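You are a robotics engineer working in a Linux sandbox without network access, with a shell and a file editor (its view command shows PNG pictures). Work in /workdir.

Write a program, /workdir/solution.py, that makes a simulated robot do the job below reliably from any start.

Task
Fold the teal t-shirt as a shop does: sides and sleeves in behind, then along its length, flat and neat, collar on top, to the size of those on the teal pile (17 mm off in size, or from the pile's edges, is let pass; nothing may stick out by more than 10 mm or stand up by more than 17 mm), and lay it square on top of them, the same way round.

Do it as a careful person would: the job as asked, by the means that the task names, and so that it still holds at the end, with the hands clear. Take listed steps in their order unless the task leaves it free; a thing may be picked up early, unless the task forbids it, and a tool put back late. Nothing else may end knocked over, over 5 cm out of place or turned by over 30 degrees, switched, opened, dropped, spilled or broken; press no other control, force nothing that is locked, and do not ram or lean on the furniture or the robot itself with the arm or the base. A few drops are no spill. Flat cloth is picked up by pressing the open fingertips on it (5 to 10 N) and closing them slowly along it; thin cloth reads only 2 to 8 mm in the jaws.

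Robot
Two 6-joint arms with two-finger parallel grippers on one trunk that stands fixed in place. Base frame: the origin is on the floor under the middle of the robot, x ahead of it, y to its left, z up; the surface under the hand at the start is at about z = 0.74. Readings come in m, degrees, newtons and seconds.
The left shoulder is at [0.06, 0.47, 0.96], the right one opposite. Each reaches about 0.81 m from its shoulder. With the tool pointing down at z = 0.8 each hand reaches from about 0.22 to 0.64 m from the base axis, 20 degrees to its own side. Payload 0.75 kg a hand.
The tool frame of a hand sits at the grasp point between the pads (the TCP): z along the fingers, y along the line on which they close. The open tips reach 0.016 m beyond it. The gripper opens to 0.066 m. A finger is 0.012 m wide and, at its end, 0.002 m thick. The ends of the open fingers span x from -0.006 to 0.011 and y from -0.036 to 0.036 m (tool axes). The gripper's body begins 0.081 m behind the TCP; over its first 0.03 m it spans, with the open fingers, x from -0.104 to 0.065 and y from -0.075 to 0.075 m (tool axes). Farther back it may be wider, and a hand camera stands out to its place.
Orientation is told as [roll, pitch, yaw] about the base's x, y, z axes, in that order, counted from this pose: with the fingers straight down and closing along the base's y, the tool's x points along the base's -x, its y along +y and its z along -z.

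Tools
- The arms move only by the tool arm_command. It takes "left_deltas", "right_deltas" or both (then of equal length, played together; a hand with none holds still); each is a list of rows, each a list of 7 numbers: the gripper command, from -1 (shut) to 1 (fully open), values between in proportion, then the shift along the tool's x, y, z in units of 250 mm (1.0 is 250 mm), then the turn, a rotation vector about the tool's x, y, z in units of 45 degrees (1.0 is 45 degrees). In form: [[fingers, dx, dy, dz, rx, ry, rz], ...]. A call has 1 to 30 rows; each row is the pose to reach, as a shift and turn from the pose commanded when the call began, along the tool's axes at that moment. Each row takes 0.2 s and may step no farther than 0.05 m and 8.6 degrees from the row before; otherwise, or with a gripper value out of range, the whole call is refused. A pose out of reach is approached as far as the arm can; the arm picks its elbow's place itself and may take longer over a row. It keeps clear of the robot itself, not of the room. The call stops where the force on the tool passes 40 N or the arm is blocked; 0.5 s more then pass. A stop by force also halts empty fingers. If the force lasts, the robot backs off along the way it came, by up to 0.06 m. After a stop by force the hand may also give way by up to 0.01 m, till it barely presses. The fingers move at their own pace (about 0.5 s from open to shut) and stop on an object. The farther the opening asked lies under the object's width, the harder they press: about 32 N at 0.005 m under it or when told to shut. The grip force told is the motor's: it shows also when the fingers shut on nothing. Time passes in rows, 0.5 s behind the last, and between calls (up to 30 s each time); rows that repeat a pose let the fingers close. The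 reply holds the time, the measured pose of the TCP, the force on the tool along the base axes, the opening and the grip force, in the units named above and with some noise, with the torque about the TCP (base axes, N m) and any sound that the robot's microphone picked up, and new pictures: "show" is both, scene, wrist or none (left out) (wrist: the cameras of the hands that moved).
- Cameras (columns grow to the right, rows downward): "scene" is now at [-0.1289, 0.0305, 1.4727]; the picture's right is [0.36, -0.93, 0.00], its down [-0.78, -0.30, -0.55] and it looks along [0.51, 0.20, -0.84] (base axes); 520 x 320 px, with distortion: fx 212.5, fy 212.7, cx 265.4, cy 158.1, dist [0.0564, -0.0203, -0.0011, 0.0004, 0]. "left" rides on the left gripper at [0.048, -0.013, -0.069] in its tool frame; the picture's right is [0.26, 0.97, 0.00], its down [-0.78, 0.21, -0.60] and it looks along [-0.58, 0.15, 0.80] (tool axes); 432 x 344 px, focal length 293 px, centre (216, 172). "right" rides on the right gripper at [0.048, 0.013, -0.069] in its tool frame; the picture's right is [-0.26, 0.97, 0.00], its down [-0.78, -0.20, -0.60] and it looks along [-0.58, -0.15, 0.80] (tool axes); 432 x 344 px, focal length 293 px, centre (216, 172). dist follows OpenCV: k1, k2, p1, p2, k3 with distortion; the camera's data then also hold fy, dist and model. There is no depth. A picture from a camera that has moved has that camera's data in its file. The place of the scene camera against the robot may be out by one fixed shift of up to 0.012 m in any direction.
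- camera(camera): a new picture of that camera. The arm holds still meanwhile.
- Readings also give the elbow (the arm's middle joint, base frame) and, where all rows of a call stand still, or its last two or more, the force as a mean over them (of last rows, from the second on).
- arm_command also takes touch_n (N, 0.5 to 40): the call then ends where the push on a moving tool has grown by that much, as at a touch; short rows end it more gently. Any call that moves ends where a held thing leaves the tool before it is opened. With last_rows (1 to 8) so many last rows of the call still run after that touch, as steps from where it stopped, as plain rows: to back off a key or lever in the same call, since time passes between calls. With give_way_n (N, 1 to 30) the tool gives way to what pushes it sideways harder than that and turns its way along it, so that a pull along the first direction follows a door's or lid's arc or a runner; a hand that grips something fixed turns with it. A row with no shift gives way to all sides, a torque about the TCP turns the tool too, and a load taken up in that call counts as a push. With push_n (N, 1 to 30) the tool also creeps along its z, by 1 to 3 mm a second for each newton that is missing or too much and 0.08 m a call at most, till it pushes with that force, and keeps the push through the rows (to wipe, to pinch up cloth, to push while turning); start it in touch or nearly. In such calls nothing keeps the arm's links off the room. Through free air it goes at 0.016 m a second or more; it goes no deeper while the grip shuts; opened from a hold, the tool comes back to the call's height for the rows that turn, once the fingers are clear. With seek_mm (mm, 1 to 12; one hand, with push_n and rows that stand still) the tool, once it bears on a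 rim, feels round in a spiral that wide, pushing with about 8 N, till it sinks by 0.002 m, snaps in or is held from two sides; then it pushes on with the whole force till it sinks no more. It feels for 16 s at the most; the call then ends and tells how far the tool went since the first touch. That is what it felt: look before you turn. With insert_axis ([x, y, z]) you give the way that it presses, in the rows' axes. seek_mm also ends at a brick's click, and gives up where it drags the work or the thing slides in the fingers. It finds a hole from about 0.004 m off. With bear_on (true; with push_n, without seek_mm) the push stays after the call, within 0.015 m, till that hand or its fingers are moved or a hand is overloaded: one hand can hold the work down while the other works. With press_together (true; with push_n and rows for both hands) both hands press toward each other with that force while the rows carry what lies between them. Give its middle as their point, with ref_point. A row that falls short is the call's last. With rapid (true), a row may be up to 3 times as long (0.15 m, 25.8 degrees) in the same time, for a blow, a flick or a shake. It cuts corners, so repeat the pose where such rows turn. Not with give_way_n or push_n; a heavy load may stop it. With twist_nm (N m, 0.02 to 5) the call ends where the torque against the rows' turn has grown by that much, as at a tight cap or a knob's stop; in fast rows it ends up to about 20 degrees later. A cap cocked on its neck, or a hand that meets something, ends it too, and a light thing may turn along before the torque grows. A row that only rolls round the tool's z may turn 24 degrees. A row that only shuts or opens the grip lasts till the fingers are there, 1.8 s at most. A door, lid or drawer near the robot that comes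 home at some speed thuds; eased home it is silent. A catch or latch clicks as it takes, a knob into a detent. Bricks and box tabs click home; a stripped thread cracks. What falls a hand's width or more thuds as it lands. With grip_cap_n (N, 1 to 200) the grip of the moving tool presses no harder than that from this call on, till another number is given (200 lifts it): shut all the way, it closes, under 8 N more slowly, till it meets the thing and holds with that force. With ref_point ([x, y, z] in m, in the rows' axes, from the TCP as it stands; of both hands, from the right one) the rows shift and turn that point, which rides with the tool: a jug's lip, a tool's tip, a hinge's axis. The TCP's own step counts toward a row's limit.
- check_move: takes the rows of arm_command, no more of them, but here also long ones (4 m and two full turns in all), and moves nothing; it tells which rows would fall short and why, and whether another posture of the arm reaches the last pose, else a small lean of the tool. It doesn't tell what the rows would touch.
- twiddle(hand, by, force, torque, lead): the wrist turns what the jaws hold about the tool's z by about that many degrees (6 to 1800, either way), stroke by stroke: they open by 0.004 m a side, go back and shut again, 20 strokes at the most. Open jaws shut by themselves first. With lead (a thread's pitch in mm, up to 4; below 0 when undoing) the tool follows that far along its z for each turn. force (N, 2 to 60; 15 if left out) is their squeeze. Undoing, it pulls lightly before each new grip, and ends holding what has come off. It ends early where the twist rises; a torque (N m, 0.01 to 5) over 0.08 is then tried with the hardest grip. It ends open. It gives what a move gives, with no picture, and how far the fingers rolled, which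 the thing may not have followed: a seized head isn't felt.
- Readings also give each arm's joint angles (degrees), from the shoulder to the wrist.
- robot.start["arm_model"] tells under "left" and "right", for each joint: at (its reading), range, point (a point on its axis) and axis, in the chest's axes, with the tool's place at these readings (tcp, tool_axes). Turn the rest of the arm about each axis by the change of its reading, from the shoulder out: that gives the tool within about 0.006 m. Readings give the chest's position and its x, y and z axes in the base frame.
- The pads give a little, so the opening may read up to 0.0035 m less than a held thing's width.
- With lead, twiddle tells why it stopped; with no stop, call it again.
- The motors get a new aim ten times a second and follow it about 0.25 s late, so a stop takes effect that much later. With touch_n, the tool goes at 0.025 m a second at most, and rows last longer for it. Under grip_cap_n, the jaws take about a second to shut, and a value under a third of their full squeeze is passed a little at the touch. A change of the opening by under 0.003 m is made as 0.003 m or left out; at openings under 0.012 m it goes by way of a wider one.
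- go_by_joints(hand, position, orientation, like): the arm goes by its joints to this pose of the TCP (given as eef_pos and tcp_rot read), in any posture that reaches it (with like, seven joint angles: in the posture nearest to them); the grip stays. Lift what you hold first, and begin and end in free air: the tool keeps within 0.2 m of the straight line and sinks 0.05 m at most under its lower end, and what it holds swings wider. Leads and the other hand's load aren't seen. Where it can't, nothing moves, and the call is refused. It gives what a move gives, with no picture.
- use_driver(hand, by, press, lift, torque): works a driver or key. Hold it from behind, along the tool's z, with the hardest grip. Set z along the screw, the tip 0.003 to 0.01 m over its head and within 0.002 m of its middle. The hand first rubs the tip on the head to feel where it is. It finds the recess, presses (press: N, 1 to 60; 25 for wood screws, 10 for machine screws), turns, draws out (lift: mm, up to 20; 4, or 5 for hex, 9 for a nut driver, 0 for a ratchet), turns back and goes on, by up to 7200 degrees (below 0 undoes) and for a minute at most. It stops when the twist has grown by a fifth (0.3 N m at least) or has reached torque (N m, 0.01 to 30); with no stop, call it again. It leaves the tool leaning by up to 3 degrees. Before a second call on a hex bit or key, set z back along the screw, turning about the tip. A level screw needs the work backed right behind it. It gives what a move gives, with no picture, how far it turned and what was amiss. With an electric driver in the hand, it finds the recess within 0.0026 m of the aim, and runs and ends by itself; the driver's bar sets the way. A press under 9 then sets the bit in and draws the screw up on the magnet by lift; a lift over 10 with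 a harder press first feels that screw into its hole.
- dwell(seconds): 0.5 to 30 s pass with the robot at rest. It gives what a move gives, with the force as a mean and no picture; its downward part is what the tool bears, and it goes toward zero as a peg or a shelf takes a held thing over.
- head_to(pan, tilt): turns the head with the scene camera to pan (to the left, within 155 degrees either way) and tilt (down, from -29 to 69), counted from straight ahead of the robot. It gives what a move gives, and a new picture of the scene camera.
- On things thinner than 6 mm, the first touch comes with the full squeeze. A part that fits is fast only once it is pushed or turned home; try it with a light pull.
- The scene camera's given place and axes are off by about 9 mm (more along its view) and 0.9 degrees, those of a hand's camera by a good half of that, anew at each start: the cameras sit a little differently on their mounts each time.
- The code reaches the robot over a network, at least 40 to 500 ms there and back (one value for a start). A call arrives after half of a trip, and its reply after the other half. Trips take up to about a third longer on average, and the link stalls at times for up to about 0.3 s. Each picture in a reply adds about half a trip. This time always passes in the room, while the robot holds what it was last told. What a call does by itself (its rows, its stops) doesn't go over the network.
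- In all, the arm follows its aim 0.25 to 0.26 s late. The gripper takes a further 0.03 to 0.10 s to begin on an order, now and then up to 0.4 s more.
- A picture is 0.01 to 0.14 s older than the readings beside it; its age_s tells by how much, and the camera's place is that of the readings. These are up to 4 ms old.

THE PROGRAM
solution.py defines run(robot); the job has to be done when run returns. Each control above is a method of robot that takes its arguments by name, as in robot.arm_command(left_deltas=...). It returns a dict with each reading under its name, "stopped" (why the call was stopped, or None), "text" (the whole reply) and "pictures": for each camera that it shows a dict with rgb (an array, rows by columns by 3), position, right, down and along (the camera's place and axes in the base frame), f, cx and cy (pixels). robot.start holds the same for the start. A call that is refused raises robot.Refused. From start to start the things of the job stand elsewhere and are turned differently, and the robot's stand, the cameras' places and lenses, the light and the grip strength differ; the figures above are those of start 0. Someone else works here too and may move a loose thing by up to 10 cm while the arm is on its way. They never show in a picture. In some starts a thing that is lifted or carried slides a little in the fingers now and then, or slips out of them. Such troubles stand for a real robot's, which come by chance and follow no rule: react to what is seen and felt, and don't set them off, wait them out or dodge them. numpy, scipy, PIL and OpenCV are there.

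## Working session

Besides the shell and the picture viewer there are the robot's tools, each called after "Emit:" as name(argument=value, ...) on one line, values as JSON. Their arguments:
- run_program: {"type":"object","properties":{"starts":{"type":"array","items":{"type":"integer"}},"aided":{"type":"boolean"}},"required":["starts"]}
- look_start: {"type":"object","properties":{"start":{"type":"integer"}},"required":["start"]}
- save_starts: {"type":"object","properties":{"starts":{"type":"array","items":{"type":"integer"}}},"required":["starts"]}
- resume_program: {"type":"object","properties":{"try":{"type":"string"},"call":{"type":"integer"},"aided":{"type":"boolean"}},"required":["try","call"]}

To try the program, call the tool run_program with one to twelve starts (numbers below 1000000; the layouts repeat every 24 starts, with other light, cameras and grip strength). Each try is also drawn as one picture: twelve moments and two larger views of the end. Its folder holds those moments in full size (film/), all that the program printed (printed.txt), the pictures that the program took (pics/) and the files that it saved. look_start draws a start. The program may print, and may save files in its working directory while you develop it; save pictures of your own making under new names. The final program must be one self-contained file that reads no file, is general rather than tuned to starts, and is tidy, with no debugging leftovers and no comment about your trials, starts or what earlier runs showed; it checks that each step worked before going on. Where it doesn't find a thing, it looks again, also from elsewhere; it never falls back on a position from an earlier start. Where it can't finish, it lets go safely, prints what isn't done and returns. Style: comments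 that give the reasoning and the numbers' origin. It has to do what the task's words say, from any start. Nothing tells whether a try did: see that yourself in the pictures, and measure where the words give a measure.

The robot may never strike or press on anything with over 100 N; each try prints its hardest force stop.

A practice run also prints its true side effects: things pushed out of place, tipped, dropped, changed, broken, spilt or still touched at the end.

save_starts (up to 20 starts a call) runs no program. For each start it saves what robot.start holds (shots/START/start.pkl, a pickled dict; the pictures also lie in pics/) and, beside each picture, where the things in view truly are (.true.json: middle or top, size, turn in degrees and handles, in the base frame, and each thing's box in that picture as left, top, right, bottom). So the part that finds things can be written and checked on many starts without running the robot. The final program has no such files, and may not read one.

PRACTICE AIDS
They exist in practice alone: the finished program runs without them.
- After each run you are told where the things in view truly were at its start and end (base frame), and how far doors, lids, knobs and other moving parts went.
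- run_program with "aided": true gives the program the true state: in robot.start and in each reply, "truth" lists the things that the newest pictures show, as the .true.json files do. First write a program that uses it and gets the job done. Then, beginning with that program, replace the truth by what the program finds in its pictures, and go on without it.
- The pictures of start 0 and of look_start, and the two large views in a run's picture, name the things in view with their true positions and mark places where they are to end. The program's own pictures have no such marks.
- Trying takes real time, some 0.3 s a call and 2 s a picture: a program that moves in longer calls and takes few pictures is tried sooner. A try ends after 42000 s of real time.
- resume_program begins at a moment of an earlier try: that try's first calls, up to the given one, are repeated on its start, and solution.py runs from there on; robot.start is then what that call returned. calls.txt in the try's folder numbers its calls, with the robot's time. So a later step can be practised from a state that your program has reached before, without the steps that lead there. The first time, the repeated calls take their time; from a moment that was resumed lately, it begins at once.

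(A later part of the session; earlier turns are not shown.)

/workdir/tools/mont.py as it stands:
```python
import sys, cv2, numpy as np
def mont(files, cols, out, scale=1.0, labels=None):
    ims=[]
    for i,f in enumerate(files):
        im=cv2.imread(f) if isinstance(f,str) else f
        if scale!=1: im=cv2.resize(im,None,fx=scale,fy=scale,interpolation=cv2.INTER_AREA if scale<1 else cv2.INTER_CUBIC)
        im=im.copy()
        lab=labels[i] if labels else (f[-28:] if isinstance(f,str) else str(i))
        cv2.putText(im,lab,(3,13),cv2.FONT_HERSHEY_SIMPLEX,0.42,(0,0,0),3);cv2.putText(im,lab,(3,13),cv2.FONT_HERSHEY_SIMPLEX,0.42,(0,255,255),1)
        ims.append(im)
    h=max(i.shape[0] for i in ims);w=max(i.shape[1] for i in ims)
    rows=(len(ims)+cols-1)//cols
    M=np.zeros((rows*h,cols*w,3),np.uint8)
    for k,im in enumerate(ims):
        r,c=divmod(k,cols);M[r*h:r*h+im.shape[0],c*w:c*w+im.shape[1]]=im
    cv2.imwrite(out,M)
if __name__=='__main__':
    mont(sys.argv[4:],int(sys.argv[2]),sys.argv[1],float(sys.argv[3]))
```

```bash
cd /workdir && cat tools/v1.py | head -40; python3 tools/v1.py 065 2>&1 | head -90; cat tools/w1.py; cat tools/core.py; cat tools/dry5.py
```

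```text
exec(open('tools/core.py').read())
import re
# own corners in the frame of the shirt (origin neck, along toward the hem side), per step
for run in sys.argv[1].split(','):
  for s,L in logs(run):
    def lastT(p):
        k=[i for i,(t,r,_) in enumerate(L) if re.search(p,t) and true_shirt(r)]
        return true_shirt(L[k[-1]][1]) if k else None
    g=[(r['left_finger_gap'],r['right_finger_gap']) for t,r,_ in L if re.search(r'fold_length\.carry',t)]
    print(s,'hem gaps',g[0] if g else None)
    for name,p,sg in (('strip','fold_far_side',1),('length','fold_length',1),('stage',r'job\.stage',1),('laid','turn_onto_pile',-1),('end','.',-1)):
        T=lastT(p)
        if not T: continue
        c=np.array(T['corners'])[:,:2]; n=np.array(T['neck'][:2]); far=c[np.argsort(-np.linalg.norm(c-n,axis=1))[:2]]
        m=far.mean(0); f=Frame(n,unit(m-n)); o=np.array(T['own_corners']); z0=0.802 if sg<0 else 0.74
        print('   ',f'{name:7s}',*[f"{nm} {np.round(1000*np.r_[f.of(p)*[1,sg],p[2]-z0]).astype(int)}" for nm,p in zip(('fhem','nhem','ncuff','fcuff'),o)],'top',round(1000*(T['top_z']-z0)))
144 hem gaps (0.0032, 0.0036)
    strip   fhem [419  32  10] nhem [412 -17  16] ncuff [102  65   5] fcuff [ 93 -53  26] top 30
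    length  fhem [-7 64  2] nhem [-7 -4  2] ncuff [102  63   5] fcuff [ 84 -52  17] top 39
    stage   fhem [-11  67   2] nhem [-7 -5  2] ncuff [100  62   5] fcuff [ 85 -52  16] top 39
    laid    fhem [21 97 11] nhem [ 21 -83  13] ncuff [37 54 28] fcuff [ 75 -42  13] top 41
    end     fhem [24 97 13] nhem [ 25 -84  11] ncuff [44 55 21] fcuff [ 80 -42   8] top 35
145 hem gaps (0.002, 0.0036)
    strip   fhem [419  20  11] nhem [410 -21  17] ncuff [89 60 14] fcuff [114 -66  22] top 32
    length  fhem [-18  36   2] nhem [15 -9  4] ncuff [84 62 12] fcuff [102 -64  12] top 42
    stage   fhem [-19  40   2] nhem [17 -9  4] ncuff [85 64 12] fcuff [103 -64  12] top 40
    laid    fhem [ 1 78  7] nhem [ 44 -42  21] ncuff [48 48 18] fcuff [ 96 -57  21] top 39
    end     fhem [ 5 82 10] nhem [ 43 -41  13] ncuff [52 49 13] fcuff [ 99 -57  17] top 40
146 hem gaps (0.0031, 0.0035)
    strip   fhem [415  29  27] nhem [402 -16  17] ncuff [104  48   4] fcuff [118 -61  14] top 28
    length  fhem [-27  36  12] nhem [-10 -34   3] ncuff [102  51   4] fcuff [114 -58  12] top 44
    stage   fhem [-31  37   6] nhem [-10 -34   2] ncuff [100  49   4] fcuff [114 -59  12] top 36
    laid    fhem [-15  81  10] nhem [ 26 -56  13] ncuff [83 50 29] fcuff [ 96 -56   9] top 36
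    end     fhem [-12  83   8] nhem [ 24 -52  11] ncuff [82 49 23] fcuff [ 95 -53  10] top 31
147 hem gaps (0.0031, 0.0036)
    strip   fhem [419  20  20] nhem [399 -16  17] ncuff [91 40  5] fcuff [ 94 -75  31] top 37
    length  fhem [-14  29   2] nhem [  2 -28   5] ncuff [91 40  5] fcuff [ 93 -73  19] top 42
    stage   fhem [-17  28   2] nhem [  1 -29   5] ncuff [90 37  5] fcuff [ 92 -73  17] top 40
    laid    fhem [ 48 128 -17] nhem [ 42 -25  13] ncuff [85 45 22] fcuff [43 -4 10] top 44
    end     fhem [ 56 126 -25] nhem [ 39 -26  12] ncuff [91 41 18] fcuff [42 -7  8] top 36
148 hem gaps (0.0024, 0.0034)
    strip   fhem [419  47  17] nhem [408  -9  15] ncuff [82 76 19] fcuff [106 -50  25] top 33
    length  fhem [19 64 26] nhem [ 21 -19  14] ncuff [84 76 13] fcuff [ 99 -54  15] top 49
    stage   fhem [14 67 24] nhem [ 20 -20  13] ncuff [81 76 10] fcuff [ 98 -55  13] top 50
    laid    fhem [33 86 13] nhem [ 36 -47  13] ncuff [66 72 27] fcuff [ 94 -43  12] top 40
    end     fhem [28 97  6] nhem [ 29 -45   7] ncuff [65 77 16] fcuff [ 91 -41  10] top 33
149 hem gaps (0.0034, 0.0036)
    strip   fhem [422  35  19] nhem [413 -15  12] ncuff [92 64  5] fcuff [102 -61  25] top 32
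    length  fhem [-9 48  6] nhem [ -5 -21   6] ncuff [90 68  4] fcuff [ 94 -61  18] top 41
    stage   fhem [-16  51   5] nhem [ -6 -20   5] ncuff [88 68  5] fcuff [ 95 -61  17] top 39
    laid    fhem [ 23 124 -13] nhem [ 16 -54   9] ncuff [68 59 27] fcuff [ 57 -40  13] top 38
    end     fhem [ 44 119 -29] nhem [ 18 -55   5] ncuff [69 60 22] fcuff [ 60 -38  11] top 33
150 hem gaps (0.0036, 0.0036)
    strip   fhem [415  21  15] nhem [415  -9  14] ncuff [98 66 11] fcuff [105 -44  23] top 27
    length  fhem [-13  42   4] nhem [-17  -4   2] ncuff [97 65 11] fcuff [ 92 -53  16] top 37
    stage   fhem [-14  43   3] nhem [-16  -4   2] ncuff [95 64  9] fcuff [ 91 -52  15] top 34
    laid    fhem [15 57  6] nhem [  8 -59   5] ncuff [65 67 23] fcuff [ 77 -51  11] top 38
    end     fhem [18 57  5] nhem [ 11 -59   3] ncuff [69 67 21] fcuff [ 84 -51   9] top 33
151 hem gaps (0.0022, 0.0034)
    strip   fhem [415  20  21] nhem [417 -16  15] ncuff [91 82 14] fcuff [ 92 -42  26] top 27
    length  fhem [ 1 50  6] nhem [5 1 4] ncuff [92 82 10] fcuff [ 78 -42  15] top 48
    stage   fhem [-2 54  5] nhem [5 0 4] ncuff [90 84  7] fcuff [ 78 -42  15] top 41
    laid    fhem [23 67 12] nhem [  6 -65  19] ncuff [42 53 29] fcuff [ 64 -20  14] top 37
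    end     fhem [25 70  8] nhem [  9 -66  19] ncuff [45 53 21] fcuff [ 68 -20   6] top 35
152 hem gaps (0.0044, 0.0037)
    strip   fhem [411  36  12] nhem [406 -22  18] ncuff [85 85 10] fcuff [ 97 -23  20] top 29
    length  fhem [ 4 76  3] nhem [  1 -22   4] ncuff [85 84  6] fcuff [ 95 -27  15] top 40
    stage   fhem [-1 79  2] nhem [  1 -22   4] ncuff [82 83  5] fcuff [ 93 -28  16] top 37
    end     fhem [ -1 -79 -60] nhem [  1  22 -58] ncuff [ 82 -83 -57] fcuff [ 93  28 -46] top -25
153 hem gaps (0.0032, 0.0032)
    strip   fhem [405  20  17] nhem [411 -17  12] ncuff [89 85 10] fcuff [ 95 -46  23] top 28
    length  fhem [ 5 57 11] nhem [-10 -20   2] ncuff [90 84  7] fcuff [ 91 -49  14] top 39
    stage   fhem [ 2 57  7] nhem [-10 -20   3] ncuff [87 82  6] fcuff [ 90 -49  12] top 38
    laid    fhem [43 77  5] nhem [ 38 -50  22] ncuff [58 54 27] fcuff [ 81 -38  23] top 38
    end     fhem [44 73  3] nhem [ 40 -53  15] ncuff [61 53 19] fcuff [ 82 -39  16] top 33
154 hem gaps (0.0027, 0.0037)
    strip   fhem [413  18  11] nhem [419 -21  16] ncuff [104  70   5] fcuff [ 78 -23  14] top 27
    length  fhem [ 1 49  6] nhem [-9  2  2] ncuff [107  65   5] fcuff [ 77 -26  11] top 36
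    stage   fhem [-1 51  6] nhem [-10   2   2] ncuff [107  66   5] fcuff [ 78 -25  11] top 34
    laid    fhem [34 76  7] nhem [  3 -80   0] ncuff [65 63 26] fcuff [ 82 -21  14] top 34
    end     fhem [31 80  7] nhem [  3 -76  -6] ncuff [67 65 13] fcuff [ 84 -21  10] top 31
155 hem gaps (0.0029, 0.0031)
    strip   fhem [424  30  24] nhem [412 -18  14] ncuff [95 79 18] fcuff [ 95 -38  14] top 27
    length  fhem [ 5 68  5] nhem [ -3 -10   4] ncuff [94 82 13] fcuff [ 87 -35  12] top 50
    stage   fhem [-8 65  3] nhem [ -3 -11   4] ncuff [84 83 12] fcuff [ 84 -39  14] top 44
    laid    fhem [ 34 100   8] nhem [  0 -67  -1] ncuff [71 68 13] fcuff [ 85 -16   5] top 37
    end     fhem [ 36 105   7] nhem [  5 -69  -2] ncuff [74 69 11] fcuff [ 90 -15   5] top 34
exec(open('/workdir/tools/core.py').read())
rng=np.random.default_rng(0)
H=[(0.45,-0.39,-4),(0.5,-0.49,-1),(0.357,-0.59,-27),(0.54,-0.53,12),(0.473,-0.405,33),(0.427,-0.647,-22),(0.325,-0.515,20),(0.545,-0.595,-29),(0.4,-0.423,-29),(0.579,-0.627,-22),(0.392,-0.64,13),(0.354,-0.384,8),(0.442,-0.524,16),
(0.58,-0.38,-33),(0.58,-0.38,33),(0.32,-0.38,-33),(0.32,-0.38,33),(0.58,-0.65,33),(0.58,-0.65,-33),(0.32,-0.65,33),(0.32,-0.65,-33),(0.47,-0.38,-33),(0.47,-0.45,-20),(0.5,-0.4,0)]
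def sim(home,noise,v=False):
    n=lambda s:noise*rng.normal()*s
    p=Frame(BENCH.origin+[n(0.008),n(0.01)],direction(heading(BENCH.along)+n(4))); k=0; bends=[]
    for k in range(9):
        seen=p.moved(n(0.003),n(0.004),n(1.5))
        s=next_stroke(seen,home)
        if s is None: break
        if v: print('     ',np.round(s[1:],3),np.round(s.frame(1).origin,3),round(heading(s.frame(1).along)-s.side),[np.round(posture('right',*q[:2]),2).tolist() for q in (s.pusher(0,CLEAR),s.pusher(1))])
        L=max(0,s.length+n(0.009)); f=L/s.length
        p=Stroke(p,s.side,L,s.skew*(1-noise*rng.uniform(0,0.6))+n(2),s.turn*f*(1-noise*rng.uniform(0,0.3))+n(3)*min(1,L/0.1)).frame(1).moved(0,0,-s.side)
    return np.linalg.norm(p.origin-home.origin),abs(p.turn_to(home)),k,home.of(p.origin)
for x,y,h in H:
    home=Frame(np.array([x,y]),direction(h)); r0=sim(home,0,len(sys.argv)>1); R=np.array([sim(home,1)[:3] for _ in range(60)])
    print((x,y,h),'ideal',np.round(1000*r0[3]),round(r0[1]),r0[2],'| mean',round(1000*R[:,0].mean()),round(R[:,1].mean()),round(R[:,2].mean(),1),'max',round(1000*R[:,0].max()),round(R[:,1].max()),'fail',np.mean((R[:,0]>0.045)|(R[:,1]>27)).round(2))
import glob,pickle,numpy as np,cv2,sys
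sys.path.insert(0,'/workdir/tools')
from mont import mont
for f in sorted(glob.glob('/workdir/src/[a-y]_*.py')): exec(compile(open(f).read(),f,'exec'))
def logs(run,starts=None):
    for d in sorted(glob.glob(f'/workdir/runs/{run}_start*'),key=lambda d:int(d.split('start')[-1])):
        s=int(d.split('start')[-1])
        if starts and s not in starts: continue
        try: yield s,pickle.load(open(d+'/log.pkl','rb'))
        except FileNotFoundError: pass
def things(r):
    t = r.get('truth'); return (t['things'] if isinstance(t, dict) else t) or []
def true_shirt(r):
    t = [x for x in things(r) if x['name'] == 'teal t-shirt']; return t[0] if t else None
def true_pile(L):
    for _,r,_ in L:
        for x in things(r):
            if x['name'].startswith('folded') and x['centre'][2]>0.785: return x
def pose_of(r,h):
    R=tool_axes(r[h+'_tcp_rot']); return Pose(np.array(r[h+'_eef_pos'])+TIP*R[:,2],R)
np.set_printoptions(precision=4,suppress=True,linewidth=200)
import sys; sys.path.insert(0,'tools')
src=open('tools/dry.py').read()
exec(src[:src.index('def go(')].replace("len(sys.argv)>2","False"))
HALF=[(0,0.05),(0.03,0.16),(0.095,0.245),(0.17,0.2),(0.15,0.1625),(0.44,0.1625),(0.44,-0.095),(0.02,-0.095),(0,-0.05)]
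STRIP=[(0,0.05),(0.02,0.09),(0.44,0.075),(0.44,-0.095),(0.02,-0.095),(0,-0.05)]
PKG=[(0,0.05),(0.02,0.09),(0.225,0.09),(0.225,-0.095),(0.02,-0.095),(0,-0.05)]
M=Mock(); M.v=True
for home in (Frame(np.array([0.35,-0.5]),direction(33)),Frame(np.array([0.58,-0.6]),direction(-33))):
    j=Job(M); j.pile=j.home=home; j.stand_back(); j.corner_close_up=lambda h,c:c.place
    out=[None]; pile=[home]; j.shirt=lambda *a:out[0]; j.folded=lambda *a:pile[0]
    out[0]=poly(Frame(np.array([0.4,0.17]),direction(-88)),HALF); j.smooth()
    out[0]=poly(Frame(np.array([0.365,0.35]),direction(-90)),HALF); j.fold_far_side()
    out[0]=poly(Frame(np.array([0.365,0.345]),direction(-90)),STRIP)
    carry=j.carry
    def c2(*a,**k): carry(*a,**k); out[0]=poly(Frame(np.array([0.365,0.1]),direction(-90)),PKG)
    j.carry=c2; j.fold_length(); j.carry=carry
    def slide(way,h,*a,**k):
        if h<0.05: out[0]=poly(Frame(STAGE.at(-0.112,0),STAGE.along),PKG)
        else: pile[0]=way[-1] if len(a)>1 else BENCH
        return Job.slide(j,way,h,*a,**k)
    j.slide=slide; j.look_down(Frame(np.array([0.365,0.12]),direction(0)),0); j.stand_back(); j.stage(); j.look_down(STAGE,0.02); j.stand_back(); j.fetch_pile(); j.look_down(BENCH.moved(0,0,-90),0.062); j.stand_back(); j.turn_onto_pile(); j.nudge(); Job.slide(j,[BENCH,BENCH.moved(0.01,-0.01,3)],0.097,3)
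    def fp(near):
        fr=inspect.currentframe().f_back; j.pile=fr.f_locals["end"]
    j.find_pile=fp; say=print; j.return_pile(); say=lambda *a:None
    M.v=False
for t,w in M.worst.items(): print(f'{t:50s}',{k:round(float(v),3) for k,v in w.items()})
```

```bash
cd /workdir && cat tools/u3.py; cat tools/u4.py; python3 tools/u4.py 065; nproc
```

```text
exec(open('tools/core.py').read())
import re
def hullish(V,f,h):
    os_=V.patches(grid_round(f.origin,0.16,0.001),h); os_=[o for o in os_ if (np.abs(f.of(o.mean(0)))<(0.12,0.1)).all()]
    return np.concatenate(os_)
ims=[];labs=[]
def draw(W,g,h,lab):
    u,v=np.meshgrid(np.arange(0.15,-0.15,-0.0008),np.arange(0.13,-0.13,-0.0008),indexing='ij'); G=g.origin+u[...,None]*g.along+v[...,None]*g.across
    im=np.ascontiguousarray(np.clip(W.colours(G,h)*1.3,0,255).astype(np.uint8)[...,::-1])
    for m,c in ((0,(0,255,255)),(0.01,(0,0,255))):
        cv2.rectangle(im,(round((0.13-0.0945-m)/0.0008),round((0.15-0.1145-m)/0.0008)),(round((0.13+0.0945+m)/0.0008),round((0.15+0.1145+m)/0.0008)),c,1)
    ims.append(im); labs.append(lab)
for run in sys.argv[1].split(','):
  for s,L in logs(run):
    corr=pickle.load(open(f'/workdir/runs/{run}_start{s}/state.pkl','rb'))[0]
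    k=[i for i,(t,r,_) in enumerate(L) if 'turn_onto_pile' in t]
    if not k: continue
    downs=[i for i,(t,r,_) in enumerate(L) if 'look_down' in t and 'right' in (r.get('pictures') or {})]
    b=[i for i in downs if i<k[0]][-1]; after=[i for i in downs if i>k[-1]]
    if not after: continue
    V=View(L[b][1]['pictures']['right'],corr['right']); p=true_pile(L[b:]); f=Frame(np.array(p['centre'][:2]),direction(p['yaw']+90))
    o=hullish(V,f,0.052)
    (l,ln),(r_,rn)=(edge(o,sg*f.across,f.origin,0.08) for sg in (1,-1)); g=Frame((l+r_)/2,-left_of(unit(ln-rn)))
    q=g.of(o)[:,0]; g=g.moved((q.min()+q.max())/2)
    size=np.array([np.ptp(q),(l-r_)@g.across])
    if len(sys.argv)>2: draw(V,g,0.052,f'{s} pile')
    for a in after:
        W=View(L[a][1]['pictures']['right'],corr['right']); o2=hullish(W,f,0.075); q=g.of(o2)
        pl=np.arange(-0.1,0.101,0.025)
        print(s,a,'pile',np.round(1000*size),np.round(1000*f.of(g.origin)),round(f.turn_to(g),1),'top',round(1000*(true_shirt(L[a][1])['top_z']-0.802)),'ends',np.round(1000*(np.array([-q[:,0].min(),q[:,0].max()])-0.1145)),'L',np.round(1000*(g.rim(o2,1,pl)-0.0945)).astype(int),'R',np.round(1000*(g.rim(o2,-1,pl)-0.0945)).astype(int))
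        draw(W,g,0.075,f'{run} {s}.{a}')
mont(ims,min(6,len(ims)),'/tmp/a.png',1.0,labs)
exec(open('tools/core.py').read())
import re
ims=[];labs=[]
for run in sys.argv[1].split(','):
  for s,L in logs(run,list(map(int,sys.argv[2].split(','))) if len(sys.argv)>2 else None):
    corr=pickle.load(open(f'/workdir/runs/{run}_start{s}/state.pkl','rb'))[0]
    downs=[i for i,(t,r,_) in enumerate(L) if 'look_down' in t and 'right' in (r.get('pictures') or {})]
    def last(p): 
        k=[i for i,(t,r,_) in enumerate(L) if re.search(p,t)]; k=[i for i in downs if k and i>k[-1]]; return k[0] if k else None
    for name,i,h,sg in (('strip',last('fold_far_side'),0.01,-1),('stage',last(r'job\.stage'),0.015,1),('laid',last('turn_onto_pile'),0.075,1)):
        if i is None: continue
        V=View(L[i][1]['pictures']['right'],corr['right']); T=true_shirt(L[i][1]); c=np.array(T['corners'])[:,:2]; m=c.mean(0)
        up=unit(np.array(T['neck'][:2])-m); g=Frame(m,up)
        o=np.concatenate([o for o in V.patches(grid_round(m,0.27,0.001),h) if (np.abs(g.of(o.mean(0)))<(0.12,0.09)).all()])
        if name=='strip': g=g.moved(0.1)
        (l,ln),(r_,rn)=(edge(o,k*g.across,g.origin,0.08) for k in (1,-1)); g=Frame((l+r_)/2,-left_of(unit(ln-rn)))
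        g=g.moved(g.of(o)[:,0].max()); pl=-np.arange(0.04,0.39 if name=='strip' else 0.23,0.03)
        a,b=g.rim(o,1,pl),g.rim(o,-1,pl)
        if name!='laid': a,b=b,a
        print(s,name,'len',round(1000*np.ptp(g.of(o)[:,0])),'W',np.round(1000*(a+b)).astype(int),'near',np.round(1000*b).astype(int))
        u,v=np.meshgrid(np.arange(0.02,-0.27,-0.001),np.arange(0.125,-0.125,-0.001)*(1 if name=='laid' else -1),indexing='ij'); G=g.origin+u[...,None]*g.along+v[...,None]*g.across
        im=np.ascontiguousarray(np.clip(V.colours(G,h)*1.3,0,255).astype(np.uint8)[...,::-1]); cv2.rectangle(im,(30,20),(219,249),(0,255,255),1); ims.append(im); labs.append(f'{s} {name} {round(1000*(T["top_z"]-(0.802 if name=="laid" else 0.74)))}')
mont(ims,min(6,len(ims)),'/tmp/a.png',1.0,labs)
144 strip len 421 W [168 172 172 171 170 169 170 171 174 174 178 181] near [81 86 86 86 85 84 86 87 89 90 90 90]
144 stage len 228 W [184 188 189 190 189 187 170] near [90 94 95 96 94 92 86]
144 laid len 228 W [207 206 201 195 188 184 176] near [103 105 102  99  97  92  87]
145 strip len 415 W [156 161 160 160 159 161 166 168 169 169 168 165] near [77 81 80 80 79 81 84 86 87 88 88 89]
145 stage len 220 W [177 175 181 183 182 177  95] near [87 88 90 91 91 89 83]
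145 laid len 237 W [194 195 188 182 176 177 173] near [95 99 96 92 88 88 85]
146 strip len 408 W [166 166 168 170 170 170 174 175 176 178 179 179] near [82 83 84 86 85 85 87 87 87 88 90 91]
146 stage len 229 W [188 188 189 191 191 189 182] near [95 94 95 95 95 94 89]
146 laid len 238 W [199 205 196 192 184 181 183] near [ 96 103  99  97  92  90  89]
147 strip len 382 W [164 162 158 154 155 156 157 159 159 160 160 103] near [82 81 78 75 79 82 84 86 88 89 91 38]
147 stage len 211 W [177 175 176 174 174 169   0] near [90 88 88 86 87 87  0]
147 laid len 235 W [198 218 202 188 179 174 158] near [105 111 107  96  93  89  87]
148 strip len 424 W [164 167 167 165 166 159 157 165 172 179 181 179] near [ 80  82  84  83  84  78  76  84  91  98 101 102]
148 stage len 227 W [199 205 199 196 195 189 136] near [ 99 104 100  99 100  98  92]
148 laid len 243 W [183 193 162 163 164 160 161] near [77 79 83 83 82 78 77]
149 strip len 413 W [163 165 166 166 165 166 169 170 171 173 172 172] near [80 83 84 83 81 83 85 85 85 86 86 86]
149 stage len 223 W [186 188 189 189 186 177 161] near [93 94 95 95 93 87 83]
149 laid len 230 W [217 223 208 196 189 185 164] near [110 110 106 100  97  94  88]
150 strip len 371 W [156 159 158 158 158 162 166 168 170 170 167  78] near [78 80 80 79 78 83 85 87 88 89 88  0]
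150 stage len 214 W [175 178 179 180 182 181   0] near [86 89 89 89 91 92  0]
150 laid len 237 W [176 192 189 186 181 177 175] near [81 95 96 93 90 89 89]
151 strip len 412 W [175 174 173 174 173 174 178 177 176 175 173 166] near [87 87 87 88 86 87 90 90 89 89 88 88]
151 stage len 221 W [190 189 196 203 202 196 165] near [ 93  93  97 101 100  95  90]
151 laid len 244 W [202 218 215 212 206 194 185] near [107 106 106 110 110 103  95]
152 strip len 410 W [179 182 183 181 181 181 183 185 185 185 186 184] near [88 91 92 90 91 90 92 92 92 92 91 90]
152 stage len 219 W [189 194 199 201 201 198 121] near [ 92  95  98 100 100  98  89]
153 strip len 400 W [171 171 172 171 171 172 176 176 176 176 173 171] near [86 85 86 86 86 86 88 89 88 89 88 87]
153 stage len 221 W [189 187 185 185 189 187 132] near [94 92 93 94 94 92 86]
153 laid len 230 W [184 203 198 193 183 182 179] near [101 103 101  98  95  91  87]
154 strip len 404 W [180 181 179 177 175 173 175 175 176 178 178 178] near [89 90 90 89 88 86 88 90 92 93 95 95]
154 stage len 223 W [189 185 183 188 191 192 188] near [92 92 91 94 95 94 94]
154 laid len 239 W [213 227 217 207 196 193 188] near [121 117 112 107 103  98  93]
155 strip len 405 W [168 167 166 165 166 163 167 168 169 168 167 164] near [84 83 84 83 83 81 84 85 86 85 86 87]
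155 stage len 214 W [189 192 196 197 194 187   0] near [90 95 98 99 98 95  0]
155 laid len 237 W [212 210 204 196 190 186 183] near [107 108 104  99  97  95  93]
2
```

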